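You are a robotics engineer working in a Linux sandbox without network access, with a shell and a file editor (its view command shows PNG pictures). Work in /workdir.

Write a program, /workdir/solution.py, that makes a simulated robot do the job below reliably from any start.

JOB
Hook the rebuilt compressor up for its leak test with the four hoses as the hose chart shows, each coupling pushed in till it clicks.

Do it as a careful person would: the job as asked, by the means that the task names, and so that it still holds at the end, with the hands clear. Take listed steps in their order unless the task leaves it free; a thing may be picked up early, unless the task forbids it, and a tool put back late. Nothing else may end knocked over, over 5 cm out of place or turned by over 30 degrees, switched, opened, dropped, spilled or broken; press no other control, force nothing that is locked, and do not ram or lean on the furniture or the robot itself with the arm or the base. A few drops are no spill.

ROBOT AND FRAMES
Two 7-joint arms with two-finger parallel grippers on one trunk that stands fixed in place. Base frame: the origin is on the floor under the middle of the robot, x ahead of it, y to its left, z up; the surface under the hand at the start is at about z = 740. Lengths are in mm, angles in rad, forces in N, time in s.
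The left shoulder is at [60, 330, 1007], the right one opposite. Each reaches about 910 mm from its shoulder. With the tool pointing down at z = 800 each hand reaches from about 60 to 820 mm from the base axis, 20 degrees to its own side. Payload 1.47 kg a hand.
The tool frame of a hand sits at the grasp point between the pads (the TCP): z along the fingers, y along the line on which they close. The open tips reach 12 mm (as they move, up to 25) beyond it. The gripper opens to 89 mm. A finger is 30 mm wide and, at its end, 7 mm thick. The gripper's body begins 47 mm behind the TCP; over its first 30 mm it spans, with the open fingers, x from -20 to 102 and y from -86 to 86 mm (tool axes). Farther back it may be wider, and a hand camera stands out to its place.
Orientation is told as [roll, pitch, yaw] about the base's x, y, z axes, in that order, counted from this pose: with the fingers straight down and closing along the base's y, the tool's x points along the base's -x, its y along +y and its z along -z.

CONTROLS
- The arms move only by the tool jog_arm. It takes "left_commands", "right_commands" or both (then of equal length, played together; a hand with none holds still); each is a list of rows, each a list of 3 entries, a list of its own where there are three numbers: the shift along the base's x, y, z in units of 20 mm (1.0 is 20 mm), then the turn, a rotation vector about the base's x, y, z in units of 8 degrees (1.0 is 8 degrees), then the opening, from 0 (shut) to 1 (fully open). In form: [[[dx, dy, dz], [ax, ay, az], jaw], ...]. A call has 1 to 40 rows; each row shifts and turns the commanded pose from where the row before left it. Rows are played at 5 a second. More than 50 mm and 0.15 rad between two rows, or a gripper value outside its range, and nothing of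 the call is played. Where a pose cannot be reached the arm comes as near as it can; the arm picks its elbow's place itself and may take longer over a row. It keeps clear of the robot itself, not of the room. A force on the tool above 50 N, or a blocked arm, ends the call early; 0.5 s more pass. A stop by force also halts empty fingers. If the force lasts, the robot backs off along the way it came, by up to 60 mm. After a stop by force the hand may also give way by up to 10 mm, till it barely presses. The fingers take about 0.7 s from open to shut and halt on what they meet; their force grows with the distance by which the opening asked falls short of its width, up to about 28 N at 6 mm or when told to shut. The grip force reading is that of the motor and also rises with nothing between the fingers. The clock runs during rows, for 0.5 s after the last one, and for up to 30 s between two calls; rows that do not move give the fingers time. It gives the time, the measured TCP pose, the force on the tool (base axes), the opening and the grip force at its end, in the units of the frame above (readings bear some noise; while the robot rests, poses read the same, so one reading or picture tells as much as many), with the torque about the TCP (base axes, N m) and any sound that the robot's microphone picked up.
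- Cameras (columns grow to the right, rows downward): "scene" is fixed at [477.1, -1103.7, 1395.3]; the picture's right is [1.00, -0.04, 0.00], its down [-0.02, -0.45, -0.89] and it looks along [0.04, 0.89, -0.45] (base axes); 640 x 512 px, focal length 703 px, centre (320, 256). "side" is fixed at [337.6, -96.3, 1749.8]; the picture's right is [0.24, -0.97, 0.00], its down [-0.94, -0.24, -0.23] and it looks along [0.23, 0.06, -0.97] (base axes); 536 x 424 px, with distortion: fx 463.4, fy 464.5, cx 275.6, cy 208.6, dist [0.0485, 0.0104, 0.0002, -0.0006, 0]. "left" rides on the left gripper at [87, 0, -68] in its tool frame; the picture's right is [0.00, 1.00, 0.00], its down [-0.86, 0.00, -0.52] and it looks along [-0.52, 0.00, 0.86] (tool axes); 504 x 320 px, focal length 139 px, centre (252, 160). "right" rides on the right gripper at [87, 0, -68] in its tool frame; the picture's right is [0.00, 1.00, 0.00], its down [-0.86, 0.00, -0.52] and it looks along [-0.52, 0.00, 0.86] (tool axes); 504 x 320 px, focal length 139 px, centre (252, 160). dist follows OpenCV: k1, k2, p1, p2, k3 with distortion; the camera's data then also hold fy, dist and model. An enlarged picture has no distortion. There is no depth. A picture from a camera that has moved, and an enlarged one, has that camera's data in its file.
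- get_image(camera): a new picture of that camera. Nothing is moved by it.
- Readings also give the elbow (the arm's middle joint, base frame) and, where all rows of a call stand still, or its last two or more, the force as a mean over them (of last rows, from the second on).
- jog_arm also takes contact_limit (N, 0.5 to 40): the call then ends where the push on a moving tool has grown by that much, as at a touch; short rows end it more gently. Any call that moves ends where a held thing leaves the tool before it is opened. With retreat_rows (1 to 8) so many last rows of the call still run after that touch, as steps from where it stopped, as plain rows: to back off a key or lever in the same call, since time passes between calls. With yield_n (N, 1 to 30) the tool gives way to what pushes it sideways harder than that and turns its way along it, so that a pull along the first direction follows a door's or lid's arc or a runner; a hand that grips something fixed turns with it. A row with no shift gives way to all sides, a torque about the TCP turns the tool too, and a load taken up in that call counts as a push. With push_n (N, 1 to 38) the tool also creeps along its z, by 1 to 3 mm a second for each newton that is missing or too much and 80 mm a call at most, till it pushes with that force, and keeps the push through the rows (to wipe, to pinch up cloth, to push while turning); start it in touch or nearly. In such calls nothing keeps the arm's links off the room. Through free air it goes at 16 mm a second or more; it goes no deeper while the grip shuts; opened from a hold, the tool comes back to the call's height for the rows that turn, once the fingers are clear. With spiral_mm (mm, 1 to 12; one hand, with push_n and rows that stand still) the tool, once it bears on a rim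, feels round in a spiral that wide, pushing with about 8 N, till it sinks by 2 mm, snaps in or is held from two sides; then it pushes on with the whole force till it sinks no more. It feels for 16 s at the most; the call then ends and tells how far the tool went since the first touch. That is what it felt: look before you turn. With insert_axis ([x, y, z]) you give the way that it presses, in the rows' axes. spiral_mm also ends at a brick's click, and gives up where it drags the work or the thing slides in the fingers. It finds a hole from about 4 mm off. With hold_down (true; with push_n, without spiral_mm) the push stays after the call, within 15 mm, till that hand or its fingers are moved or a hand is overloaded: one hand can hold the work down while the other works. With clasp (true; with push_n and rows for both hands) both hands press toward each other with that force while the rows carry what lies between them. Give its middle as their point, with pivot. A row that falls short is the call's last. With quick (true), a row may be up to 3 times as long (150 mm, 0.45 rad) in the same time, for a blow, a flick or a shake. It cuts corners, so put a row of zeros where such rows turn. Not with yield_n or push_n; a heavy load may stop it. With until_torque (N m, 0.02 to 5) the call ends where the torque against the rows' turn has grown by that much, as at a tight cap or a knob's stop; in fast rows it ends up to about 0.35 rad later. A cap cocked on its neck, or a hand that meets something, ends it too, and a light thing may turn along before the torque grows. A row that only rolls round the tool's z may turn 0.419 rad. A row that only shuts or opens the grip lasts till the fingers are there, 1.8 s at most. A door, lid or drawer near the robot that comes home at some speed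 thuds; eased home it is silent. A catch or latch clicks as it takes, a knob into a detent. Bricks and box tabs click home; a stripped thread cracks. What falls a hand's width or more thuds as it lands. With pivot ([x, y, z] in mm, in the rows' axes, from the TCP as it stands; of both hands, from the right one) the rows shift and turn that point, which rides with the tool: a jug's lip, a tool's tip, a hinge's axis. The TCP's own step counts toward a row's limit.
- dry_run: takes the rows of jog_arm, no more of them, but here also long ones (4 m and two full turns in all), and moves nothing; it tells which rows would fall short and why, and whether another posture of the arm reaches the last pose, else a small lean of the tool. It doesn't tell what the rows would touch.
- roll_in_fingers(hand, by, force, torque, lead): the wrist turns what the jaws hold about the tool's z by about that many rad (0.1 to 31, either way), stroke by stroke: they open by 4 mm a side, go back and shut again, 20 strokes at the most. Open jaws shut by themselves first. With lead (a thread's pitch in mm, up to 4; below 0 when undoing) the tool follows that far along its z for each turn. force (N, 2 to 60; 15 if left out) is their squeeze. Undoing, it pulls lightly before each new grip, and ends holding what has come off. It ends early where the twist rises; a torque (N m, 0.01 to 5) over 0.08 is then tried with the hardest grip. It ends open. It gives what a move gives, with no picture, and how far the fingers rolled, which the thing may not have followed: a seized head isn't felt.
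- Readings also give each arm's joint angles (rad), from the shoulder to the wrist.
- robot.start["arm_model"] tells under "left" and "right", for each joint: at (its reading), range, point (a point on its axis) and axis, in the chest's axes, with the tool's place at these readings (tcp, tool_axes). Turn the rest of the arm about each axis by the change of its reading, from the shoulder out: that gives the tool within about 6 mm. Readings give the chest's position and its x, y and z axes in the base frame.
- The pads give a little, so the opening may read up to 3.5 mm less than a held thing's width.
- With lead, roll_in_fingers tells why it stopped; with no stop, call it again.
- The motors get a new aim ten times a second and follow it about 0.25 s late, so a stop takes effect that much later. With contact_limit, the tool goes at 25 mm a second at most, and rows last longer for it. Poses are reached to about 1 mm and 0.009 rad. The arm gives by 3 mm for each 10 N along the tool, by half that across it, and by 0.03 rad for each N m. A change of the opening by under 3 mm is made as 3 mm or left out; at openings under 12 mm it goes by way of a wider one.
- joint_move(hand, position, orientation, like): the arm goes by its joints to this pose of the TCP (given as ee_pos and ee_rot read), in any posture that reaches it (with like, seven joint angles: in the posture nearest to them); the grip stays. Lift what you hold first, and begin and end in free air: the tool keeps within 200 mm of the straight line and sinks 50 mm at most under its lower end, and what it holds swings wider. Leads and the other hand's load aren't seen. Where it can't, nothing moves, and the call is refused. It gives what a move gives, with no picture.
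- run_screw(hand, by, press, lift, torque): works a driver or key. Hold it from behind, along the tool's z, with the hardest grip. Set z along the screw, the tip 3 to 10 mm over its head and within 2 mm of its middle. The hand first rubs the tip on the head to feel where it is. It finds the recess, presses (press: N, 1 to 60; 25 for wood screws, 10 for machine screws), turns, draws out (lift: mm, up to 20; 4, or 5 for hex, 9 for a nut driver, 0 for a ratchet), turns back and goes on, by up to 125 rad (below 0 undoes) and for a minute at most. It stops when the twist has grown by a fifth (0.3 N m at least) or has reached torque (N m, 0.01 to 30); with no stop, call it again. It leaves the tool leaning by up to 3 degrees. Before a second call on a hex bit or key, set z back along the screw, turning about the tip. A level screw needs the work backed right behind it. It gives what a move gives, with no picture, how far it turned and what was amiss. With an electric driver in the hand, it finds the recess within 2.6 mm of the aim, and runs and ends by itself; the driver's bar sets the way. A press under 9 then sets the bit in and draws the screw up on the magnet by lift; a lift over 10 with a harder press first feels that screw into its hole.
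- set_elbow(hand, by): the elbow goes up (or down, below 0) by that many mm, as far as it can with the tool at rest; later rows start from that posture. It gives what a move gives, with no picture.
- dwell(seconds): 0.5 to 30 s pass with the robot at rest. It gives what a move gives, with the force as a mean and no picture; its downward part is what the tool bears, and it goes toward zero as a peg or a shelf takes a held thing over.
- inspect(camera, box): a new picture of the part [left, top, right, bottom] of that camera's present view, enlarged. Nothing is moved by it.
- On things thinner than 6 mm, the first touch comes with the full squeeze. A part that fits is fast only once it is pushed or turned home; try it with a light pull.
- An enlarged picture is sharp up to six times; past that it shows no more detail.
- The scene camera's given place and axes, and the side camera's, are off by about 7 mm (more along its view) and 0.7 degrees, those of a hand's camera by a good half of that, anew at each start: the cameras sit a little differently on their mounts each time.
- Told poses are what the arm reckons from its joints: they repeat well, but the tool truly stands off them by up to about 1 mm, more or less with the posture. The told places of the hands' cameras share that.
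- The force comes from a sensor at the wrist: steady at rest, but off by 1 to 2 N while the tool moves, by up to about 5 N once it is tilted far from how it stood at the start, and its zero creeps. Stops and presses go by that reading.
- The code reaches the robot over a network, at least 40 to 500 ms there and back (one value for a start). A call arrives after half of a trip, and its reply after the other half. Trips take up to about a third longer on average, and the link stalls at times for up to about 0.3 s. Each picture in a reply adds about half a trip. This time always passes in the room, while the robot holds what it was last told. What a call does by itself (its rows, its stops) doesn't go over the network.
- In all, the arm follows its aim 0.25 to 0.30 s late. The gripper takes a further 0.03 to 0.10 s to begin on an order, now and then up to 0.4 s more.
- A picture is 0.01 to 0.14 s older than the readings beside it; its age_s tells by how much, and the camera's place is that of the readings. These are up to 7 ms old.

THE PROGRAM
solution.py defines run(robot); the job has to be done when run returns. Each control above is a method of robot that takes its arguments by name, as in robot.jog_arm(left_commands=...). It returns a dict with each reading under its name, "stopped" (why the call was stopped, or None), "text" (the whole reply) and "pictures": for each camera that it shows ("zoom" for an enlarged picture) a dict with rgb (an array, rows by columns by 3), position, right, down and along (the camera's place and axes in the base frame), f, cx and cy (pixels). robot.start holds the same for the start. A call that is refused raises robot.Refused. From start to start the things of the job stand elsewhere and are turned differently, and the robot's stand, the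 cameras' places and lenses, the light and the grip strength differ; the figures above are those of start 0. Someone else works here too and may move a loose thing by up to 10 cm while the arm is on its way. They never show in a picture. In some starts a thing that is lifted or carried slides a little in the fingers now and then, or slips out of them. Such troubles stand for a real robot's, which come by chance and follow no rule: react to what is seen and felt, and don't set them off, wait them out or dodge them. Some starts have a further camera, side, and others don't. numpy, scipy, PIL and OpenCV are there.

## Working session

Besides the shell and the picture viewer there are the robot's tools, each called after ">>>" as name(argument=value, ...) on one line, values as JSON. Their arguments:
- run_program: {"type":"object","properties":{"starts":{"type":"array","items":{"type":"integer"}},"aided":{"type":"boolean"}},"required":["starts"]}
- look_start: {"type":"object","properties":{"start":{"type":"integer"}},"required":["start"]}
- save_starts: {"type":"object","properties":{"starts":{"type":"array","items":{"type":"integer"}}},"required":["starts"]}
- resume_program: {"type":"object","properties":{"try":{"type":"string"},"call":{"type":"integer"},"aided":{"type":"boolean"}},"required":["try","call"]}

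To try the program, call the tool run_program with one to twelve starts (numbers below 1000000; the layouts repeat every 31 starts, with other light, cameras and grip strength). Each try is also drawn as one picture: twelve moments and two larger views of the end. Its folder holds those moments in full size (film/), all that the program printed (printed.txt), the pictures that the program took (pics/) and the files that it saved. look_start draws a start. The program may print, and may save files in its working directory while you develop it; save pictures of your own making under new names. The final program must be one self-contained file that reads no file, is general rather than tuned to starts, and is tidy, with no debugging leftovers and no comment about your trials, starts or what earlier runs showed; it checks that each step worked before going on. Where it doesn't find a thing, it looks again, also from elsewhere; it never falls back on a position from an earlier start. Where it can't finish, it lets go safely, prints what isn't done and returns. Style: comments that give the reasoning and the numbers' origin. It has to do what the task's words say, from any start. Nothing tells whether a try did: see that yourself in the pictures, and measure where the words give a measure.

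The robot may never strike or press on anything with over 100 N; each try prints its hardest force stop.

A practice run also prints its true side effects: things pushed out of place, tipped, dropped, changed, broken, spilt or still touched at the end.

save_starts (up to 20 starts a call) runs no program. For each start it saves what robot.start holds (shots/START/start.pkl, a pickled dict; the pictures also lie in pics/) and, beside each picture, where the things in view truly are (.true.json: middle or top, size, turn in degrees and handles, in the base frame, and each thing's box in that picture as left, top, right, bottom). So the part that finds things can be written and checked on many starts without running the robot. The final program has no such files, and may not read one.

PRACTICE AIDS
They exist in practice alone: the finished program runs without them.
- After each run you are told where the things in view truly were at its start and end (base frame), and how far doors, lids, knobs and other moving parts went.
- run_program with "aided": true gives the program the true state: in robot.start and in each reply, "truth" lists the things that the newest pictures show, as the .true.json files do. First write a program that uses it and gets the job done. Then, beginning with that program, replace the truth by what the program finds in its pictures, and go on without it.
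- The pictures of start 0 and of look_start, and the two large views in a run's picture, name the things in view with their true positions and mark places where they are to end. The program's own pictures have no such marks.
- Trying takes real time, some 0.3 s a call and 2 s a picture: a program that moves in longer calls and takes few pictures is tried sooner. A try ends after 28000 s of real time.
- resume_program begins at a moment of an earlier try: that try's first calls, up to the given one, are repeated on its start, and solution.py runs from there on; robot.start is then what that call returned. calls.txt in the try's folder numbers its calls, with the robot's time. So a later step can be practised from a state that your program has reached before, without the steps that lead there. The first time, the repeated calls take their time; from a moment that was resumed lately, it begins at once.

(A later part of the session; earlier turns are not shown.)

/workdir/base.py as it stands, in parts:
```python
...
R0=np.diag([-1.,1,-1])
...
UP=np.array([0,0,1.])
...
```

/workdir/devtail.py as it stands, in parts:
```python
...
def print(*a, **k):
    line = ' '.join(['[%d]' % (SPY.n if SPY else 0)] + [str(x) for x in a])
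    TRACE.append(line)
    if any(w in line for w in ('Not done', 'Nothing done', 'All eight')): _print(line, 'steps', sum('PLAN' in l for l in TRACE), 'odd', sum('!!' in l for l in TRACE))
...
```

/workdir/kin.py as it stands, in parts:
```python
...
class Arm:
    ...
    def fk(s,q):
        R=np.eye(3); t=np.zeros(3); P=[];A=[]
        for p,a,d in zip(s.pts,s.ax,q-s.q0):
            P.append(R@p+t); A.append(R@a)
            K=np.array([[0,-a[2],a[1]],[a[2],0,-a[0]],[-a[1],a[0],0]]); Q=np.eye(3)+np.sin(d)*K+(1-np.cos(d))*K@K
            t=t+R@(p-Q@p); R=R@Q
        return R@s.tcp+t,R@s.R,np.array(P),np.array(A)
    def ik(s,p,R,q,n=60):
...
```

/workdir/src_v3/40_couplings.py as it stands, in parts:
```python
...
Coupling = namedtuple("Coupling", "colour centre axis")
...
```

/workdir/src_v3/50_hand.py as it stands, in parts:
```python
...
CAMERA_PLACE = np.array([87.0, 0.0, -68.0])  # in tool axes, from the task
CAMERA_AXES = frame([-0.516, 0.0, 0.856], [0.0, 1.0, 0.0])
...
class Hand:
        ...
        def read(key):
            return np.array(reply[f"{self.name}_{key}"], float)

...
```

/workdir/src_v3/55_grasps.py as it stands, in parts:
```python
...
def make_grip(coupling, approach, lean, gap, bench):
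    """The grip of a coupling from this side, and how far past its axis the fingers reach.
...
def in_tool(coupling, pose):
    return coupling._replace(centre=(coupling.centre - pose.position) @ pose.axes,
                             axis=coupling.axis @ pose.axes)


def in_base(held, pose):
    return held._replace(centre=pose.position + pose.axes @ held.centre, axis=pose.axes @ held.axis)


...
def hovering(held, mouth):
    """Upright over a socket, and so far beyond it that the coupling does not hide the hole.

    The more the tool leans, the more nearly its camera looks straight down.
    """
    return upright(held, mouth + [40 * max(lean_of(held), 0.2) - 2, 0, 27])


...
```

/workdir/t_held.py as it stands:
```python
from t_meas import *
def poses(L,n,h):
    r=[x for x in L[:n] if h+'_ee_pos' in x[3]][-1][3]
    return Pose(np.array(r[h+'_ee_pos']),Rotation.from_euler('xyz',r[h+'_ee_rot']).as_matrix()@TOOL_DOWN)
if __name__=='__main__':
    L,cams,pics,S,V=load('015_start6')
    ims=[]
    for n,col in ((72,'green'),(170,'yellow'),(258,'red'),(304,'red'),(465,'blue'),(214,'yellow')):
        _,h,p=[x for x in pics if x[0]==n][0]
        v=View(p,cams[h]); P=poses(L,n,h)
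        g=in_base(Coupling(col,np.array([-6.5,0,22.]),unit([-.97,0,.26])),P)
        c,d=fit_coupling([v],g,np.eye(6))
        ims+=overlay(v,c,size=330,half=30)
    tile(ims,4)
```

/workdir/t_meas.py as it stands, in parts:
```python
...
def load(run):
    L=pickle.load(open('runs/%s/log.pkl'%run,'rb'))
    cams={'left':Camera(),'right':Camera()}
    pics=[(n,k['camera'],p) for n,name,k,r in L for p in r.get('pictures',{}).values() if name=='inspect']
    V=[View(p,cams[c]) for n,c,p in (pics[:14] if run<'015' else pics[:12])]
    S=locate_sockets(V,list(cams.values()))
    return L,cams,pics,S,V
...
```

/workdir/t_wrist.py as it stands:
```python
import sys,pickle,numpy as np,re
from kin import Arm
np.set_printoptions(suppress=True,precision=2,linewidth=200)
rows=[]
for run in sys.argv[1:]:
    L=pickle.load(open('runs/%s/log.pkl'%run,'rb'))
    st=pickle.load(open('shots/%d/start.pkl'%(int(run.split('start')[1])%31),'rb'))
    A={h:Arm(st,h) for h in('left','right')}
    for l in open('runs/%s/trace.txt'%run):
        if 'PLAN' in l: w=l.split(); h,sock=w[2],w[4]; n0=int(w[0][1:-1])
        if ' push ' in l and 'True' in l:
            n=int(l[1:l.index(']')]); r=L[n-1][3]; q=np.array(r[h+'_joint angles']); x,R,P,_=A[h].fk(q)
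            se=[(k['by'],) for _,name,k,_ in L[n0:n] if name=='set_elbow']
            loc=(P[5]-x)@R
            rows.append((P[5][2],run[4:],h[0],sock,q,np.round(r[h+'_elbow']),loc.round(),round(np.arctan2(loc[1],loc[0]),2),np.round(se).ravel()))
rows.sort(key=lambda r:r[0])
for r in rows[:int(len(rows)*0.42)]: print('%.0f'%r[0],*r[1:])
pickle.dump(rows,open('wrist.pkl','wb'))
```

```bash
cd /workdir && grep -h "seated?" runs/016_start*/trace.txt | head -150; python3 t_wrist.py runs/016_start* | head -120
```

```text
[466] seated? INLET [-0.18 -0.09 -1.71] [0.22]
[466] seated? VAC [-0.34  0.18 -1.02] [0.44 0.39]
[466] seated? N2 [-0.51  0.12 -0.81] [0.05 0.07]
[466] seated? GAS [-0.19 -0.62 -0.48] [0.15 0.17 0.1 ]
[466] seated? LOW [-0.63 -0.23  0.27] [0.29 0.3  0.26]
[466] seated? S [-0.24  0.01 -1.99] [0.02]
[466] seated? HIGH [-0.24  0.1  -1.19] [0.2  0.22 0.19]
[466] seated? D [-0.23  0.41 -1.67] [0.04]
[596] seated? INLET [-0.18 -0.24 -2.47] [0.23]
[596] seated? VAC [ 0.31 -1.43 -2.6 ] [0.46 0.45]
[596] seated? N2 [-0.01 -0.26 -1.99] [0.07 0.08]
[596] seated? GAS [ 1.38 -2.02 -3.29] [0.24 0.19 0.21]
[596] seated? LOW [-0.1  -1.52 -2.32] [0.25 0.29]
[596] seated? S [-0.33  0.15 -2.08] [0.03]
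[596] seated? HIGH [-0.81 -1.01 -1.59] [0.18 0.36 0.22]
[596] seated? D [-0.5  -0.02 -1.76] [0.05]
[610] seated? VAC [-0.5  -0.43 -8.26] [0.64 0.5  0.73]
[451] seated? INLET [-0.06 -0.15 -2.31] [0.19]
[451] seated? VAC [-0.81  0.96 -0.38] [0.44 0.4 ]
[451] seated? N2 [-0.45  0.42 -1.22] [0.05 0.06]
[451] seated? GAS [-0.94  0.24 -0.05] [0.19 0.18 0.12]
[451] seated? LOW [-1.19  0.64  0.58] [0.27 0.39]
[451] seated? S [-0.3   1.16  0.15] [0.09]
[451] seated? HIGH [-0.6   1.35  0.12] [0.2  0.23 0.18]
[451] seated? D [-0.14  1.26 -0.49] [0.05]
[465] seated? VAC [-0.44  0.44 -3.77] [0.58 0.42 0.5 ]
[436] seated? INLET [ 0.12 -0.43 -2.11] [0.18]
[436] seated? VAC [-0.28  0.09 -1.51] [0.45 0.35]
[436] seated? N2 [-0.55 -0.05 -1.67] [0.05 0.06]
[436] seated? GAS [-0.12 -0.62 -1.2 ] [0.18 0.17 0.1 ]
[436] seated? LOW [-0.71 -0.08 -0.61] [0.25 0.25]
[436] seated? S [-0.31 -0.06 -1.25] [0.03]
[436] seated? HIGH [ 0.03 -0.18 -1.05] [0.2  0.16 0.2 ]
[436] seated? D [-0.28  0.65 -1.02] [0.04]
[458] seated? INLET [-0.06 -0.48 -0.76] [0.2]
[458] seated? VAC [-0.89 -0.3   0.96] [0.39 0.3  0.4 ]
[458] seated? N2 [ 0.19 -0.39 -0.29] [0.08 0.1 ]
[458] seated? GAS [-0.72 -1.01 -0.76] [0.19 0.21 0.16]
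[458] seated? LOW [-1.16 -0.86  0.98] [0.42 0.47]
[458] seated? HIGH [-1.13 -0.3   0.46] [0.35 0.34 0.29]
[472] seated? LOW [-0.49 -1.51 -0.76] [0.69 0.4  0.61]
[472] seated? S [-0.12 -0.25 -7.55] [0.51]
[472] seated? D [-0.52 -0.53 -5.84] [0.41]
[439] seated? INLET [-0.15 -0.26 -2.26] [0.24]
[439] seated? VAC [-0.04  0.06 -2.4 ] [0.51 0.27]
[439] seated? N2 [-0.53  0.38 -0.95] [0.06 0.08]
[439] seated? GAS [-0.13 -0.3  -1.87] [0.19 0.17 0.1 ]
[439] seated? LOW [-0.43 -0.07 -1.56] [0.26 0.22]
[439] seated? HIGH [ 0.21  0.   -2.32] [0.17 0.18 0.21]
[453] seated? S [ 0.04  0.55 -3.73] [0.41]
[453] seated? D [-0.22  0.03 -2.8 ] [0.37]
[502] seated? INLET [-0.18  0.04 -1.37] [0.23]
[502] seated? VAC [-0.06  0.3  -0.67] [0.52 0.39 0.46]
[502] seated? N2 [-0.43  0.41 -0.85] [0.07 0.09]
[502] seated? GAS [ 0.67 -0.56 -0.79] [0.24 0.24 0.16]
[502] seated? LOW [ 0.   -0.18 -0.76] [0.42 0.37]
[502] seated? S [-0.29 -0.26 -1.18] [0.03]
[502] seated? HIGH [ 0.67  0.21 -1.04] [0.31 0.35 0.23]
[502] seated? D [-0.35  0.31 -0.59] [0.07]
[479] seated? INLET [ 0.31 -0.84 -1.19] [0.21]
[479] seated? VAC [-0.39 -0.4  -0.63] [0.47 0.41]
[479] seated? N2 [-0.07 -0.58 -0.94] [0.06 0.06]
[479] seated? GAS [-0.6  -0.97 -0.54] [0.15 0.16 0.11]
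[479] seated? LOW [-0.97 -0.68  0.71] [0.3  0.33]
[479] seated? S [-0.27 -0.13 -1.1 ] [0.03]
[479] seated? HIGH [-0.52 -0.54 -0.38] [0.22 0.22 0.2 ]
[479] seated? D [-0.44  0.05 -0.94] [0.05]
[493] seated? VAC [ 0.04 -0.   -4.03] [0.52 0.5  0.5 ]
[679] seated? INLET [ 0.43 -1.07 -1.87] [0.19]
[679] seated? VAC [-0.18 -0.13  0.15] [0.46 0.43]
[679] seated? N2 [-0.62 -0.63 -0.54] [0.06 0.1 ]
[679] seated? GAS [-0.71 -0.96 -0.47] [0.14 0.17 0.11]
[679] seated? LOW [-0.79 -0.6   0.63] [0.28 0.33]
[679] seated? S [-0.3  -0.14 -0.64] [0.03]
[679] seated? HIGH [-0.38 -0.45 -0.36] [0.2  0.22 0.2 ]
[679] seated? D [-0.42  0.08 -0.55] [0.05]
[693] seated? VAC [ 0.34  0.04 -3.71] [0.52 0.45 0.65]
[870] seated? INLET [ 0.41 -1.13 -1.54] [0.21]
[870] seated? VAC [-0.52 -0.16 -0.45] [0.45 0.43]
[870] seated? N2 [-0.39 -0.76 -0.88] [0.07 0.07]
[870] seated? GAS [-0.81 -1.12 -0.33] [0.14 0.17 0.11]
[870] seated? LOW [-1.05 -0.67  0.64] [0.33 0.37]
[870] seated? S [-0.3  -0.02 -1.1 ] [0.03]
[870] seated? HIGH [-0.7  -0.44 -0.41] [0.17 0.2  0.2 ]
[870] seated? D [-0.38  0.07 -1.05] [0.05]
[884] seated? VAC [-0.07  0.09 -4.3 ] [0.39 0.52 0.56]
[502] seated? INLET [-0.21  0.2  -1.95] [0.22]
[502] seated? VAC [-0.19  0.45 -1.91] [0.5  0.34]
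[502] seated? N2 [-0.98  1.01 -0.84] [0.07 0.08]
[502] seated? GAS [ 0.08 -0.58 -0.71] [0.2  0.21 0.12]
[502] seated? LOW [-0.61  0.33 -1.04] [0.33 0.21]
[502] seated? S [-0.17  0.59 -1.71] [0.02]
[502] seated? HIGH [ 0.16  0.53 -1.81] [0.23 0.13 0.16]
[502] seated? D [-0.17  1.01 -1.41] [0.04]
[461] seated? INLET [-0.13 -0.26 -1.68] [0.23]
[461] seated? VAC [-0.23  0.61 -1.88] [0.56 0.42]
[461] seated? N2 [-1.15  0.69 -0.46] [0.06 0.08]
[461] seated? GAS [-0.21 -0.03 -1.75] [0.19 0.19 0.12]
[461] seated? LOW [-0.44  0.22 -1.81] [0.29 0.29 0.24]
[461] seated? S [-0.24  0.77 -1.82] [0.04]
[461] seated? HIGH [ 0.29  1.05 -1.59] [0.16 0.21 0.2 ]
[461] seated? D [-0.04  1.43 -1.71] [0.06]
[475] seated? VAC [ 0.03  0.18 -4.83] [0.64 0.5  0.61]
[494] seated? INLET [-0.21 -0.12 -1.09] [0.22]
[494] seated? VAC [ 0.08  0.   -1.94] [0.4 0.4]
[494] seated? N2 [-0.18  0.27 -1.46] [0.06 0.06]
[494] seated? GAS [ 0.73 -0.96 -1.62] [0.14 0.15 0.13]
[494] seated? LOW [-0.31 -0.44 -1.18] [0.27 0.33]
[494] seated? HIGH [ 0.43 -0.67 -1.61] [0.19 0.26 0.24]
[508] seated? VAC [-0.29  0.03 -4.77] [0.52 0.43 0.55]
[508] seated? S [-0.23 -0.33 -3.19] [0.4]
[508] seated? D [-0.3  -0.2  -3.01] [0.31]
[652] seated? INLET [-0.23  0.03 -1.63] [0.21]
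[652] seated? VAC [ 0.17 -0.08 -2.12] [0.38 0.43]
[652] seated? N2 [-0.37  0.52 -1.44] [0.06 0.05]
[652] seated? GAS [ 0.93 -0.93 -1.72] [0.17 0.17 0.16]
[652] seated? LOW [-0.11 -0.42 -1.28] [0.23 0.36]
[652] seated? HIGH [ 0.54 -0.7  -1.65] [0.16 0.27 0.25]
[666] seated? S [-0.56 -0.32 -1.45] [0.4  0.41]
[666] seated? D [-0.22 -0.18 -1.56] [0.33]
[508] seated? INLET [-0.21  0.08 -1.85] [0.22]
[508] seated? VAC [-0.05  0.34 -1.5 ] [0.41 0.38]
[508] seated? N2 [-0.54  0.7  -1.22] [0.07 0.08]
[508] seated? GAS [-0.09 -0.47 -1.3 ] [0.17 0.18 0.1 ]
[508] seated? LOW [-0.33 -0.1   0.43] [0.22 0.38 0.27]
[508] seated? S [-0.21  0.13 -1.11] [0.03]
[508] seated? HIGH [ 0.23  0.38 -1.23] [0.18 0.24 0.17]
[508] seated? D [-0.13  0.91 -0.7 ] [0.05]Traceback (most recent call last):
  File "/workdir/t_wrist.py", line 6, in <module>
    L=pickle.load(open('runs/%s/log.pkl'%run,'rb'))
                  ~~~~^^^^^^^^^^^^^^^^^^^^^^^^^^^^
FileNotFoundError: [Errno 2] No such file or directory: 'runs/runs/016_start10/log.pkl'
```

```bash
cd /workdir && python3 t_wrist.py $(ls runs | grep '^016_start' | grep -v png) | head -60; python3 - <<'E'
import pickle,numpy as np
st=pickle.load(open('/workdir/shots/0/start.pkl','rb'))
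np.set_printoptions(suppress=True,precision=3,linewidth=200)
for k,v in st['arm_model']['left'].items(): print(k,np.array(v) if not isinstance(v,str) else v)
E
```

```text
817 start4 r VAC [ 1.7   1.83 -1.31  1.62  1.27  0.02  0.58] [ 74. -46. 920.] [ -63.   42. -247.] 2.55 []
818 start3 l HIGH [ 1.69  1.83 -1.32  1.6   2.73 -0.04 -0.87] [ 76.  46. 918.] [ -49.   58. -247.] 2.27 []
824 start14 l HIGH [ 1.14  1.69 -0.73  0.5   2.2  -0.78 -1.09] [210.  84. 934.] [ -35.   67. -247.] 2.05 [-17.]
825 start12 r GAS [ 1.7   1.94 -1.45  1.53  0.82  0.13  1.14] [ 78. -55. 895.] [ -32.   69. -247.] 2.0 []
829 start7 l HIGH [ 1.51  1.81 -1.36  1.41  2.8  -0.05 -1.01] [129.  52. 926.] [ -40.   65. -247.] 2.13 []
834 start4 r VAC [-1.47 -1.69  1.92  1.68  0.9  -0.07  0.82] [ 79. -37. 956.] [ -52.   56. -247.] 2.32 [-35.]
839 start3 l LOW [-0.18  1.72  1.26  1.75 -0.   -1.58 -1.29] [352. 331. 947.] [ -21.   73. -247.] 1.86 [-169.]
839 start13 l LOW [-0.    1.73  1.28  1.58  0.04 -1.57 -1.27] [347. 280. 947.] [ -22.   73. -247.] 1.87 [-153.]
840 start11 l INLET [ 0.32  0.8  -0.2   2.3   0.15 -1.3   0.14] [ 297.  264. 1174.] [ -75.  -11. -247.] -3.0 []
840 start7 l LOW [-0.14  1.74  1.3   1.57 -0.01 -1.43 -1.31] [351. 319. 945.] [ -19.   74. -247.] 1.83 [-122.]
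844 start2 l HIGH [-0.01  1.73  1.3   1.58  0.05 -1.56 -1.29] [347. 282. 946.] [ -21.   73. -247.] 1.85 [-149.]
847 start12 l HIGH [ 0.18  1.72  1.3   1.37  0.12 -1.52 -1.28] [335. 230. 951.] [ -22.   73. -247.] 1.86 [-114.]
847 start13 l HIGH [ 0.18  1.7   1.28  1.37  0.15 -1.51 -1.26] [335. 228. 956.] [ -23.   72. -247.] 1.88 [-131.]
849 start10 l HIGH [ 0.4   1.72  1.31  1.06  0.19 -1.42 -1.29] [305. 171. 950.] [ -21.   73. -247.] 1.86 [-69.]
852 start11 r VAC [ 0.18  1.71  1.32  1.36  0.12 -1.52 -1.29] [ 334. -229.  952.] [ -21.  -73. -247.] -1.85 [-128.]
853 start8 l GAS [ 1.35  1.81 -1.28  2.08  0.23 -0.77  1.58] [170.  67. 922.] [   1.  -76. -247.] -1.56 []
854 start8 l HIGH [ 0.04  1.71  1.32  1.39  0.1  -1.4  -1.32] [346. 269. 953.] [ -19.   74. -247.] 1.82 [-130.]
858 start5 l GAS [ 1.36  1.8  -1.29  2.08  0.19 -0.77  1.59] [169.  66. 925.] [   2.  -76. -247.] -1.55 []
859 start14 r GAS [ 0.18  1.71  1.33  1.36  0.15 -1.5  -1.31] [ 335. -229.  954.] [ -20.  -73. -247.] -1.83 [-125.]
861 start4 l HIGH [ 1.7   1.7  -1.28  1.92  0.24 -0.25  1.51] [ 74.  37. 955.] [  -4.  -76. -247.] -1.63 [-94.]
863 start9 l INLET [ 2.55 -1.04 -2.3   2.28  0.07 -1.34 -0.71] [ 306.  449. 1125.] [ -58.   50. -247.] 2.43 []
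867 start14 l INLET [ 2.71 -1.02 -2.32  2.23  0.21 -1.37 -0.69] [ 320.  407. 1130.] [ -59.   48. -247.] 2.45 []
870 start14 l N2 [-0.36  1.73  1.32  1.93 -0.02 -1.58 -1.39] [347. 384. 947.] [ -14.   75. -247.] 1.75 [-200.]
873 start5 l N2 [ 2.35 -1.75 -1.82  2.03 -0.1  -1.26 -1.48] [297. 497. 942.] [  -7.   76. -247.] 1.66 [-138.]
873 start3 l INLET [ 2.12 -1.18 -2.14  2.33 -0.13 -1.17 -0.93] [ 245.  547. 1092.] [ -46.   61. -247.] 2.21 []
874 start2 l INLET [ 2.17 -1.09 -2.2   2.34 -0.11 -1.16 -0.82] [ 249.  532. 1116.] [ -52.   56. -247.] 2.32 []
876 start5 l LOW [ 1.52  1.91 -1.43  1.96 -0.01 -0.48  1.91] [124.  58. 903.] [  25.  -72. -247.] -1.24 [-123.]
877 start7 l INLET [ 2.18 -1.27 -2.09  2.15 -0.09 -1.08 -1.01] [ 261.  540. 1069.] [ -40.   65. -247.] 2.13 []
877 start8 l INLET [ 2.19 -1.26 -2.1   2.14 -0.08 -1.07 -0.99] [ 263.  538. 1072.] [ -42.   64. -247.] 2.15 []
878 start12 l INLET [ 2.25 -1.2  -2.11  2.32 -0.02 -1.26 -0.96] [ 274.  520. 1089.] [ -43.   62. -247.] 2.18 []
879 start7 l N2 [ 2.36 -1.71 -1.83  2.04 -0.06 -1.26 -1.46] [301. 497. 954.] [  -8.   76. -247.] 1.68 [-140.]
879 start8 l LOW [ 1.52  1.88 -1.42  1.96 -0.02 -0.5   1.9 ] [127.  56. 911.] [  24.  -72. -247.] -1.25 [-98.]
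880 start13 l INLET [ 2.25 -1.21 -2.1   2.32 -0.01 -1.26 -0.98] [ 273.  523. 1086.] [ -43.   63. -247.] 2.17 []
881 start9 l N2 [-0.53  1.74  1.33  2.05 -0.03 -1.53 -1.44] [333. 431. 946.] [ -10.   75. -247.] 1.7 [-210.]
881 start10 l INLET [ 2.35 -1.32 -2.04  2.28  0.02 -1.36 -1.09] [ 297.  504. 1056.] [ -35.   67. -247.] 2.06 []
881 start10 l N2 [ 2.62 -1.69 -1.83  2.05  0.01 -1.52 -1.4 ] [336. 430. 958.] [ -13.   75. -247.] 1.75 [-142.]
884 start2 l LOW [-1.49 -1.76  1.81  2.15  0.01 -0.55  1.78] [ 88.  42. 939.] [  16.  -74. -247.] -1.36 [-112.]
884 start13 l N2 [ 2.46 -1.72 -1.83  2.14 -0.03 -1.46 -1.45] [315. 473. 950.] [  -9.   75. -247.] 1.69 [-143.]
884 start8 l N2 [ 2.36 -1.73 -1.8   2.04 -0.04 -1.27 -1.49] [300. 497. 949.] [  -6.   76. -247.] 1.65 [-140.]
885 start14 r LOW [-1.46 -1.85  1.77  2.15 -0.05 -0.53  1.92] [ 80. -47. 915.] [  26.   72. -247.] 1.23 [-49.]
885 start12 l N2 [ 2.45 -1.73 -1.82  2.14 -0.04 -1.46 -1.47] [313. 475. 947.] [  -8.   76. -247.] 1.67 [-122.]
at [ 0.662 -0.363 -0.282  2.235 -0.104  1.257 -2.711]
range [[-3.054  3.054]
 [-2.025  2.059]
 [-3.054  3.054]
 [-0.052  3.159]
 [-3.054  3.054]
 [-1.658  3.107]
 [-3.054  3.054]]
point [[ 60.  330.    0. ]
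 [ 60.  330.    0. ]
 [-22.  393.9 273.9]
 [ 24.2 376.4 291.8]
 [345.3 238.  259.7]
 [345.3 238.  259.7]
 [414.4 206.4 162.7]]
axis [[ 0.     0.    -1.   ]
 [ 0.615  0.789  0.   ]
 [ 0.28  -0.218 -0.935]
 [ 0.386  0.917 -0.099]
 [-0.865  0.397  0.308]
 [ 0.417  0.909  0.   ]
 [-0.    -0.     1.   ]]
slides [False False False False False False False]
tcp [414.5 206.4  12.9]
tool_axes [[-1.    -0.001 -0.   ]
 [-0.001  1.     0.   ]
 [ 0.     0.    -1.   ]]
```

```bash
cd /workdir && cat > t_lean.py <<'E'
import sys,re,numpy as np
rows=[]
for run in sys.argv[1:]:
    T=open(f'runs/{run}/trace.txt').read().split('\n')
    steps=[]
    for l in T:
        if 'PLAN' in l: steps.append([])
        if steps: steps[-1].append(l)
    for st in steps:
        pk=[l for l in st if ' pick ' in l]; hd=[l for l in st if ' held ' in l]; pu=[l for l in st if ' push ' in l]
        if not pu: continue
        lean=float(re.search(r'\] (\d\.\d\d) ',pk[0][8:]).group(1))
        seen=[float(re.search(r'seen \[.*?\] (-?\d\.\d\d)',l).group(1)) for l in hd]
        loads=[max(float(x.split('/')[1]) for x in re.findall(r'-?[\d.]+/-?\d+',l)) for l in pu]
        rows.append((lean,st[0].split()[4],seen,len(pu),loads,'True' in pu[-1],run[4:]))
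rows.sort(key=lambda r:r[:2])
for r in rows: print(*r)
E
python3 t_lean.py $(ls runs | grep '^016_start' | grep -v png)
```

```text
0.26 D [0.28] 1 [16.0] True start10
0.26 D [0.25, 0.24] 2 [16.0, 26.0] True start11
0.26 D [0.24] 1 [28.0] True start12
0.26 D [0.27] 1 [22.0] True start13
0.26 D [0.27] 1 [20.0] True start14
0.26 D [0.24] 1 [25.0] True start2
0.26 D [0.26] 1 [23.0] True start3
0.26 D [0.27] 1 [22.0] True start4
0.26 D [0.27] 1 [24.0] True start5
0.26 D [0.27] 1 [17.0] True start7
0.26 D [0.25] 1 [20.0] True start8
0.26 D [0.26] 1 [23.0] True start9
0.26 GAS [0.24, 0.22] 2 [14.0, 34.0] True start10
0.26 GAS [0.26] 1 [22.0] True start11
0.26 GAS [0.2] 1 [19.0] True start12
0.26 GAS [0.22] 1 [35.0] True start13
0.26 GAS [0.28] 1 [26.0] True start14
0.26 GAS [0.27] 1 [23.0] True start2
0.26 GAS [0.24] 1 [20.0] True start3
0.26 GAS [0.24] 1 [38.0] True start5
0.26 GAS [0.22] 1 [34.0] True start7
0.26 GAS [0.22] 1 [35.0] True start8
0.26 GAS [0.26] 1 [25.0] True start9
0.26 HIGH [0.27] 1 [32.0] True start10
0.26 HIGH [0.31, 0.31] 2 [16.0, 28.0] True start11
0.26 HIGH [0.25] 1 [28.0] True start12
0.26 HIGH [0.25] 1 [20.0] True start13
0.26 HIGH [0.25] 1 [36.0] True start14
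0.26 HIGH [0.26] 1 [38.0] True start2
0.26 HIGH [0.25] 1 [37.0] True start3
0.26 HIGH [0.25] 1 [28.0] True start4
0.26 HIGH [0.23] 1 [34.0] True start5
0.26 HIGH [0.24] 1 [24.0] True start7
0.26 HIGH [0.26] 1 [20.0] True start8
0.26 HIGH [0.29] 1 [27.0] True start9
0.26 INLET [0.25] 1 [28.0] True start10
0.26 INLET [0.23] 1 [25.0] True start11
0.26 INLET [0.25] 1 [17.0] True start12
0.26 INLET [0.25] 1 [20.0] True start13
0.26 INLET [0.26] 1 [21.0] True start14
0.26 INLET [0.27] 1 [19.0] True start2
0.26 INLET [0.24] 1 [19.0] True start3
0.26 INLET [0.26] 1 [28.0] True start4
0.26 INLET [0.25] 1 [20.0] True start5
0.26 INLET [0.25] 1 [28.0] True start7
0.26 INLET [0.26] 1 [28.0] True start8
0.26 INLET [0.26] 1 [31.0] True start9
0.26 LOW [0.24] 1 [35.0] True start10
0.26 LOW [0.26, 0.3] 2 [14.0, 29.0] True start11
0.26 LOW [0.24] 1 [37.0] True start12
0.26 LOW [0.24] 1 [35.0] True start13
0.26 LOW [0.25] 1 [35.0] True start14
0.26 LOW [0.27] 1 [29.0] True start2
0.26 LOW [0.24] 1 [34.0] True start3
0.26 LOW [0.25] 1 [33.0] True start4
0.26 LOW [0.22] 1 [36.0] True start5
0.26 LOW [0.23] 1 [34.0] True start7
0.26 LOW [0.24] 1 [35.0] True start8
0.26 LOW [0.25] 1 [35.0] True start9
0.26 N2 [0.28] 1 [27.0] True start10
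0.26 N2 [0.3] 1 [28.0] True start11
0.26 N2 [0.28] 1 [27.0] True start12
0.26 N2 [0.26] 1 [17.0] True start13
0.26 N2 [0.26] 1 [32.0] True start14
0.26 N2 [0.26] 1 [17.0] True start2
0.26 N2 [0.28] 1 [23.0] True start3
0.26 N2 [0.26] 1 [23.0] True start4
0.26 N2 [0.25] 1 [35.0] True start5
0.26 N2 [0.26] 1 [29.0] True start7
0.26 N2 [0.26] 1 [24.0] True start8
0.26 N2 [0.25] 1 [18.0] True start9
0.26 S [0.25] 1 [26.0] True start10
0.26 S [0.14, 0.13, 0.17, 0.21, 0.22] 4 [17.0, 16.0, 14.0, 21.0] True start11
0.26 S [0.24] 1 [26.0] True start12
0.26 S [0.24] 1 [33.0] True start13
0.26 S [0.25] 1 [20.0] True start14
0.26 S [0.24] 1 [33.0] True start2
0.26 S [0.26] 1 [18.0] True start3
0.26 S [0.25] 1 [22.0] True start4
0.26 S [0.27] 1 [21.0] True start5
0.26 S [0.28] 1 [27.0] True start7
0.26 S [0.25] 1 [21.0] True start8
0.26 S [0.26] 1 [25.0] True start9
0.26 VAC [0.25] 1 [21.0] True start10
0.26 VAC [0.24, 0.25, 0.25, 0.25] 4 [17.0, 16.0, 13.0, 20.0] True start11
0.26 VAC [0.24] 1 [26.0] True start12
0.26 VAC [0.24] 1 [29.0] True start13
0.26 VAC [0.23] 1 [22.0] True start14
0.26 VAC [0.24] 1 [29.0] True start2
0.26 VAC [0.23] 1 [18.0] True start3
0.26 VAC [0.28] 1 [17.0] True start4
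0.26 VAC [0.3] 1 [17.0] True start4
0.26 VAC [0.3] 1 [16.0] True start4
0.26 VAC [0.24] 1 [32.0] True start5
0.26 VAC [0.25] 1 [20.0] True start7
0.26 VAC [0.25] 1 [22.0] True start8
0.26 VAC [0.28] 1 [22.0] True start8
0.26 VAC [0.25] 1 [21.0] True start9
0.44 GAS [0.42] 1 [30.0] True start4
```

```bash
cd /workdir && for r in $(ls runs | grep '^016_start' | grep -v png); do awk -v r=$r '/PLAN/{s=$5} / push /{ if (s=="LOW"||s=="HIGH") {sub(/\[[^\]]*\] (True|False).*/,""); print substr(r,5), s, $0} }' runs/$r/trace.txt; done | cut -c1-200; python3 - <<'E'
import pickle,glob
for d in sorted(glob.glob('/workdir/runs/016_start*/log.pkl')):
    L=pickle.load(open(d,'rb'))
    g=[r['left_grasp_force'] for n,name,k,r in L if 'left_grasp_force' in r and 'snap' in r['text'] and 'left_commands' in k]
    g2=[r['right_grasp_force'] for n,name,k,r in L if 'right_grasp_force' in r and 'snap' in r['text'] and 'right_commands' in k]
    print(d[-20:-8],g,g2)
E
```

```text
start10 HIGH [198] push 23.4/-0 21.7/1 20.4/5 19.6/8 18.8/11 16.0/11 15.6/15 15.5/18 14.9/21 14.4/26 14.0/28 13.9/32 9.5/29 
start10 LOW [385] push 23.8/-0 21.6/1 20.0/3 19.4/6 18.4/8 16.0/10 15.6/13 15.6/15 15.3/19 15.0/21 15.0/25 14.9/28 14.7/32 14.5/35 8.7/31 
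start11 HIGH [402] push 25.2/2 25.2/7 25.1/12 25.1/16 
start11 HIGH [420] push 24.3/0 22.4/3 22.3/9 19.4/8 16.2/8 16.2/13 16.1/15 15.8/19 15.4/22 15.1/25 14.6/28 9.6/24 
start11 LOW [557] push 23.9/-0 23.6/3 23.6/7 23.6/11 23.7/14 
start11 LOW [576] push 23.7/0 22.1/2 21.2/7 20.4/10 17.4/8 17.4/12 17.2/16 17.2/20 16.9/24 16.6/26 15.6/29 11.0/26 
start12 HIGH [91] push 24.2/1 23.6/6 21.7/6 20.8/10 18.3/10 17.9/14 17.6/17 17.0/21 16.7/24 16.2/28 12.4/26 
start12 LOW [142] push 23.8/0 22.0/2 21.0/4 20.3/7 19.6/10 16.9/10 16.9/14 16.7/17 16.3/20 15.8/23 16.0/27 15.9/30 15.9/34 15.4/37 7.9/31 
start13 HIGH [90] push 24.4/-0 21.4/1 20.1/4 19.3/6 16.7/7 16.0/10 15.3/14 14.9/17 14.6/20 10.5/19 
start13 LOW [276] push 23.5/0 21.6/2 20.5/6 19.7/9 19.2/11 16.4/12 16.3/16 16.0/19 15.8/23 15.4/28 15.3/32 15.2/35 9.1/31 
start14 HIGH [96] push 24.4/0 21.3/-0 19.3/2 18.2/6 17.5/8 14.9/8 14.6/11 14.0/13 13.8/17 13.7/20 13.2/25 13.0/27 13.1/30 12.9/33 12.6/36 8.0/34 
start14 LOW [438] push 23.3/0 21.4/0 19.3/4 18.1/6 17.7/9 15.1/8 15.0/12 14.7/16 14.7/18 13.8/22 13.8/26 13.8/28 13.6/32 13.5/35 6.6/30 
start2 HIGH [97] push 23.3/-0 21.2/2 20.0/5 19.3/8 18.8/11 15.9/12 15.5/16 15.2/19 14.7/23 14.5/26 14.2/30 14.2/35 13.7/38 8.1/35 
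start2 LOW [419] push 23.7/0 22.3/3 21.8/5 21.2/9 20.3/11 17.5/11 17.3/15 16.8/18 16.6/21 16.0/24 15.6/26 14.6/29 8.2/26 
start3 HIGH [259] push 24.3/0 21.5/1 20.3/4 19.8/6 19.0/9 18.6/11 15.6/11 15.5/15 15.5/18 14.9/22 14.9/24 14.2/28 14.1/30 14.0/34 13.7/37 10.2/-8 
start3 LOW [352] push 24.4/0 21.7/2 20.1/5 19.3/7 18.7/10 15.9/12 15.5/15 15.0/19 14.8/22 14.3/26 14.3/31 14.2/34 7.7/29 
start4 HIGH [93] push 23.9/0 22.0/1 21.0/4 20.3/7 19.5/9 16.6/9 16.6/12 15.9/16 15.6/18 15.3/22 15.2/24 14.5/28 9.9/27 
start4 LOW [354] push 24.6/0 21.4/2 20.5/5 19.4/7 17.1/8 16.5/11 16.1/14 15.4/17 15.3/20 15.1/23 14.5/26 14.4/29 14.4/33 8.1/28 
start5 HIGH [292] push 23.9/-0 21.5/1 20.6/4 19.6/6 16.7/7 16.6/10 16.4/13 15.8/16 15.6/19 15.4/22 15.1/25 15.1/28 15.0/31 14.8/34 7.5/29 
start5 LOW [439] push 24.2/0 21.7/1 21.2/5 20.3/7 19.8/10 16.9/10 16.8/13 16.8/16 16.7/20 16.7/24 16.6/27 16.5/31 16.4/33 16.1/36 13.7/36 8.0/1 
start7 HIGH [90] push 25.7/3 23.4/5 22.8/7 22.1/9 19.4/10 19.2/13 18.9/16 18.2/19 17.8/21 17.4/24 12.8/22 
start7 LOW [274] push 24.5/-0 22.3/3 21.4/6 20.6/9 20.0/12 17.4/13 17.2/16 16.7/19 16.5/23 16.2/27 16.2/30 16.0/34 9.6/29 
start8 HIGH [218] push 23.6/-0 21.9/1 21.0/4 20.0/7 17.3/8 16.8/12 16.1/15 15.7/18 15.0/20 11.4/17 
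start8 LOW [428] push 24.2/0 21.6/2 20.6/4 19.6/7 18.8/9 16.7/9 16.3/12 15.7/16 15.6/19 15.4/22 15.3/26 15.2/30 15.1/32 14.8/35 8.8/31 
start9 HIGH [320] push 25.2/2 23.3/4 22.7/7 21.9/10 18.9/9 18.9/13 18.5/16 18.1/18 17.4/22 16.7/24 15.9/27 10.1/24 
start9 LOW [441] push 23.6/-0 22.4/2 20.9/5 20.0/8 17.2/7 17.1/11 16.8/13 16.6/16 15.9/20 15.9/23 15.8/26 15.7/29 15.7/32 15.6/35 8.1/30 
/016_start10 [27.9, 27.8, 27.9, 28.2, 27.7] [27.8, 27.7, 28.3]
/016_start11 [27.9, 28.1, 28.0, 27.6] [27.6, 27.8, 28.3, 27.8]
/016_start12 [27.5, 27.9, 28.3, 28.2, 28.2] [27.5, 27.8, 27.8]
/016_start13 [28.7, 27.5, 27.7, 27.6, 28.1] [28.4, 28.1, 28.2]
/016_start14 [27.8, 27.7, 28.3] [28.1, 27.9, 27.8, 28.2, 28.0]
s/016_start2 [28.0, 28.5, 27.8, 27.8, 28.4, 27.8] [28.0, 27.5]
s/016_start3 [27.3, 27.7, 28.3, 27.8, 28.1, 28.7] [28.1, 27.2]
s/016_start4 [27.4, 27.8, 27.4, 27.4, 28.2, 28.0] [27.5, 27.6, 28.1, 27.4]
s/016_start5 [28.2, 27.6, 27.6, 28.5, 28.0, 27.2] [27.8, 28.3]
s/016_start7 [28.0, 27.6, 28.3, 28.0, 27.7, 27.5] [28.2, 27.9]
s/016_start8 [27.4, 27.8, 28.2, 28.0, 27.6, 28.1, 27.9] [28.2, 27.7]
s/016_start9 [28.8, 28.1, 27.6] [27.6, 27.7, 28.3, 27.9, 28.2]
```

```bash
cd /workdir && cat > t_null.py <<'E'
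import pickle,numpy as np
from kin import Arm
np.set_printoptions(suppress=True,precision=2,linewidth=200)
rows=pickle.load(open('wrist.pkl','rb'))
for r in rows[:10]:
    W,run,h,sock,q=r[:5]
    st=pickle.load(open('shots/%d/start.pkl'%(int(run[5:])%31),'rb'))
    A=Arm(st,{'l':'left','r':'right'}[h]); x0,R0,P,_=A.fk(q)
    print(run,h,sock,'W %.0f'%W,'elbow',P[3].round())
    for sgn in (1,-1):
        qq=q.copy(); last=None; out=[]
        for i in range(60):
            x,R,P,Ax=A.fk(qq); J=np.vstack([np.cross(Ax,x-P).T/300,Ax.T]); n=np.linalg.svd(J)[2][-1]
            if last is None:
                n*=sgn*np.sign(A.fk(qq+1e-3*n)[2][3,2]-P[3,2])
            else: n*=np.sign(n@last)
            last=n; q2=A.ik(x0,R0,qq+0.06*n)
            if q2 is None or np.abs(q2-qq).max()<0.01: out.append('limit'); break
            qq=q2
            if i%5==4: P=A.fk(qq)[2]; out.append('%.0f:%.0f'%(P[3,2],P[5,2]))
        print('    ',sgn,' '.join(out))
E
python3 t_null.py; python3 - <<'E'
import pickle
for run,n0,n1 in (('016_start5',433,441),('016_start3',255,261)):
    L=pickle.load(open('/workdir/runs/%s/log.pkl'%run,'rb'))
    for n,name,k,r in L[n0:n1]:
        print(n,name,[l for l in r['text'].split('\n') if not l.startswith(('left_','right_','chest','clock'))][:4], r.get('left_ft_force'), r.get('left_ee_pos'), r.get('right_ft_force'))
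E
```

```text
start4 r VAC W 817 elbow [ 74. -46. 919.]
     1 939:823 952:833 960:845 967:859 972:873 977:888 982:903 988:916 995:927 1004:937 1020:943 1044:947
     -1 890:814 limit
start3 l HIGH W 818 elbow [ 76.  46. 918.]
     1 929:832 limit
     -1 906:806 889:797 866:792 limit
start14 l HIGH W 824 elbow [211.  84. 934.]
     1 942:818 949:815 952:814 951:815 946:818 939:822 928:827 920:827 916:826 915:826 915:826 918:826
     -1 923:827 918:826 916:826 915:826 916:826 919:827 925:827 937:823 945:819 950:815 952:814 950:814
start12 r GAS W 825 elbow [ 78. -55. 895.]
     1 912:836 927:849 940:863 953:877 966:889 981:901 998:910 1018:917 1042:921 1067:922 1090:923 1108:922
     -1 874:816 limit
start7 l HIGH W 829 elbow [129.  52. 926.]
     1 936:844 limit
     -1 915:816 900:805 880:798 limit
start4 r VAC W 834 elbow [ 79. -37. 956.]
     1 966:845 974:858 980:872 985:887 990:901 996:915 1003:928 1012:938 1025:946 1047:950 1075:952 1104:952
     -1 940:826 916:821 884:819 limit
start3 l LOW W 839 elbow [351. 331. 947.]
     1 981:827 1013:816 1042:807 1066:799 1084:793 1097:789 1103:787 1104:785 1099:785 1088:787 1071:790 1049:796
     -1 912:852 877:865 limit
start13 l LOW W 839 elbow [347. 280. 947.]
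     1 978:828 1006:818 1032:809 1054:802 1071:796 1082:792 1088:789 1088:787 1083:786 1070:786 1052:788 1029:793
     -1 916:851 885:863 limit
start11 l INLET W 840 elbow [ 297.  264. 1174.]
     1 1177:839 1174:840 1167:843 1154:847 1134:853 1107:862 1072:873 1031:886 986:901 939:917 893:932 limit
     -1 1167:842 1154:847 1135:853 1108:862 1074:874 1034:888 990:903 945:919 900:935 limit
start7 l LOW W 840 elbow [351. 320. 944.]
     1 976:828 1004:818 1030:808 1052:800 1068:794 1079:789 1084:786 1084:784 1078:784 1066:786 1048:789 1027:796
     -1 913:853 882:865 limit
434 jog_arm ["left joints allow a turn about the tool's z of: [5.411, -4.712]"] [0.3, 0.2, 26.3] [702.1, 75.4, 819.9] [0.4, -0.5, 0.8]
435 jog_arm ["left joints allow a turn about the tool's z of: [5.411, -4.712]"] [-2.0, 1.4, 29.7] [702.1, 75.4, 819.7] [0.3, -0.4, 0.8]
436 jog_arm ["left joints allow a turn about the tool's z of: [5.411, -4.712]"] [-1.3, 0.7, 31.9] [702.1, 75.5, 819.5] [0.5, -0.6, 0.9]
437 jog_arm ["left joints allow a turn about the tool's z of: [5.411, -4.712]"] [-2.0, 0.7, 35.5] [702.0, 75.6, 819.0] [0.3, -0.4, 0.8]
438 jog_arm ["left joints allow a turn about the tool's z of: [5.411, -4.712]"] [-0.8, 0.9, 35.6] [702.5, 75.6, 816.5] [0.4, -0.5, 0.9]
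439 jog_arm ["left joints allow a turn about the tool's z of: [5.411, -4.712]", 'heard: snap', 'stops so far: 1, the hardest at 50 N', 'stopped in row 3 (left hand): the force on the tool passed its limit at 50 N (the readings are from after the stop); the commanded pose is now the measured one'] [-0.3, -1.0, 0.4] [702.7, 75.3, 810.9] [0.4, -0.6, 1.0]
440 jog_arm ["left joints allow a turn about the tool's z of: [5.411, -4.712]", 'stops so far: 1, the hardest at 50 N'] [-0.6, 0.3, -0.5] [703.2, 75.6, 810.2] [0.5, -0.6, 1.2]
441 jog_arm ["left joints allow a turn about the tool's z of: [5.76, -3.316]", 'stops so far: 1, the hardest at 50 N'] [-0.7, 0.2, -0.1] [544.8, 75.8, 1049.2] [0.0, -0.8, 1.2]
256 jog_arm ["left joints allow a turn about the tool's z of: [2.793, -4.363]"] [-0.2, 1.6, 30.8] [652.9, 24.4, 818.3] [-0.1, 0.2, 0.9]
257 jog_arm ["left joints allow a turn about the tool's z of: [2.793, -4.363]"] [-0.5, 1.7, 34.7] [652.9, 24.3, 818.1] [-0.2, 0.2, 0.9]
258 jog_arm ["left joints allow a turn about the tool's z of: [2.793, -4.189]"] [0.7, 1.0, 37.8] [653.1, 24.6, 817.6] [-0.1, 0.2, 1.0]
259 jog_arm ["left joints allow a turn about the tool's z of: [2.967, -4.189]", 'the left forearm leant on something, up to 40 N', 'heard: snap', 'hardest press of base, trunk or arm so far: 36 N'] [-5.6, 2.7, -7.1] [653.6, 24.2, 814.3] [-0.3, 0.1, 1.1]
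260 jog_arm ["left joints allow a turn about the tool's z of: [2.967, -4.189]", 'the left forearm leant on something, up to 20 N', 'hardest press of base, trunk or arm so far: 36 N', 'stops so far: 1'] [0.7, 0.1, 0.7] [653.6, 24.2, 814.3] [0.0, 0.1, 1.2]
261 jog_arm ["left joints allow a turn about the tool's z of: [2.967, -4.189]", 'the left forearm leant on something, up to 29 N', 'hardest press of base, trunk or arm so far: 36 N', 'stops so far: 2'] [1.0, 0.7, 0.1] [653.2, 19.9, 820.0] [0.0, 0.0, 1.1]
```

```bash
cd /workdir && cat base.py | head -30; cat t_hole.py; cat > t_aim.py <<'E'
from t_cal import *
for lean in (0.12,0.26,0.44,0.61):
    c=Coupling('red',np.array([600,0,748.2]),np.array([1.,0,0]))
    g,d=make_grip(c,-UP,max(lean,0.26),28,740); held=in_tool(c,g.pose)
    held=held._replace(axis=np.array([-np.cos(lean),0,np.sin(lean)]))
    m=np.array([675.,0,792]); P=hovering(held,m)
    def row(p):
        l=((p-P.position)@P.axes-CAMERA_PLACE)@CAMERA_AXES; return 139*l[0]/l[2],139*l[1]/l[2]
    b=in_base(held,P); X=np.array([1.,0,0])
    print(lean,held.centre.round(1),*['%s %s'%(k,np.round(row(p)).tolist()) for k,p in dict(hose=b.centre+34*UP-4*X,centre=b.centre,tip=b.centre-23.5*UP,mouth=m,near=m-12*X).items()])
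E
python3 t_aim.py
```

```text
import numpy as np, pickle, time
from scipy.spatial.transform import Rotation as Rot
R0=np.diag([-1.,1,-1])
def rv(v): return Rot.from_rotvec(v).as_matrix()
def logm(R): return Rot.from_matrix(R).as_rotvec()
def unit(v): v=np.asarray(v,float); return v/np.linalg.norm(v)
def frame(z,x):
    z=unit(z); x=unit(np.asarray(x,float)-z*np.dot(x,z)); return np.column_stack([x,np.cross(z,x),z])
class Bot:
    def __init__(s,robot):
        s.r=robot; s.last=robot.start; s.jaw={'left':1.,'right':1.}; s.log=[]
    def pose(s,h):
        return np.array(s.last[h+'_ee_pos'],float), Rot.from_euler('xyz',s.last[h+'_ee_rot']).as_matrix()@R0
    def call(s,name,**k):
        t=time.time()
        r=getattr(s.r,name)(**k)
        if 'left_ee_pos' in r: s.last=r
        s.log.append((name,k,r))
        return r
    def rows(s,h,p,R,jaw=None,step=30,ang=0.12,n=None):
        p0,Rc=s.pose(h)
        if jaw is not None: s.jaw[h]=jaw
        d=np.asarray(p)-p0; w=logm(R@Rc.T)
        n=n or int(max(1,np.ceil(np.linalg.norm(d)/step),np.ceil(np.linalg.norm(w)/ang)))
        return [[list(d/n/20),list(w/n/np.radians(8)),s.jaw[h]] for _ in range(n)]
    def move(s,h,p,R,jaw=None,step=30,ang=0.12,**k):
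        rows=s.rows(h,p,R,jaw,step,ang)
        for i in range(0,len(rows),40):
            r=s.call('jog_arm',**{h+'_commands':rows[i:i+40]},**k)
        q,Rq=s.pose(h)
from t_cal import *
import re
ims=[];lab=[]
for run in sys.argv[1:]:
    want=[]
    for l in open('runs/%s/trace.txt'%run):
        m=re.search(r'hole \[([^\]]*)\]',l)
        if m:
            h=np.abs(np.array(m[1].split(),float)).max()
            if h==0 or h>4: want.append(int(l[1:l.index(']')]))
    if not want: continue
    L,cams,pics,S,V,tips=load3(run)
    for n,c,p in pics:
        if n in want[::2]:
            v=View(p,cams[c]); m=cv2.cvtColor(np.uint8(v.mask('brass')*255),cv2.COLOR_GRAY2BGR)
            ims+=[v.rgb[120:,152:352,::-1],m[120:,152:352]]; lab+=['%s %d'%(run[9:],n),'']
tile(ims[:24],8,labels=lab)
0.12 [-6.3  0.  22.2] hose [0.0, 15.0] centre [0.0, 37.0] tip [0.0, 50.0] mouth [0.0, 69.0] near [0.0, 81.0]
0.26 [-6.3  0.  22.2] hose [0.0, 18.0] centre [0.0, 37.0] tip [0.0, 49.0] mouth [0.0, 66.0] near [0.0, 78.0]
0.44 [-4.7  0.  25.3] hose [0.0, 21.0] centre [0.0, 33.0] tip [0.0, 41.0] mouth [0.0, 62.0] near [0.0, 73.0]
0.61 [-2.2  0.  27.1] hose [0.0, 25.0] centre [0.0, 30.0] tip [0.0, 34.0] mouth [0.0, 58.0] near [0.0, 69.0]
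```

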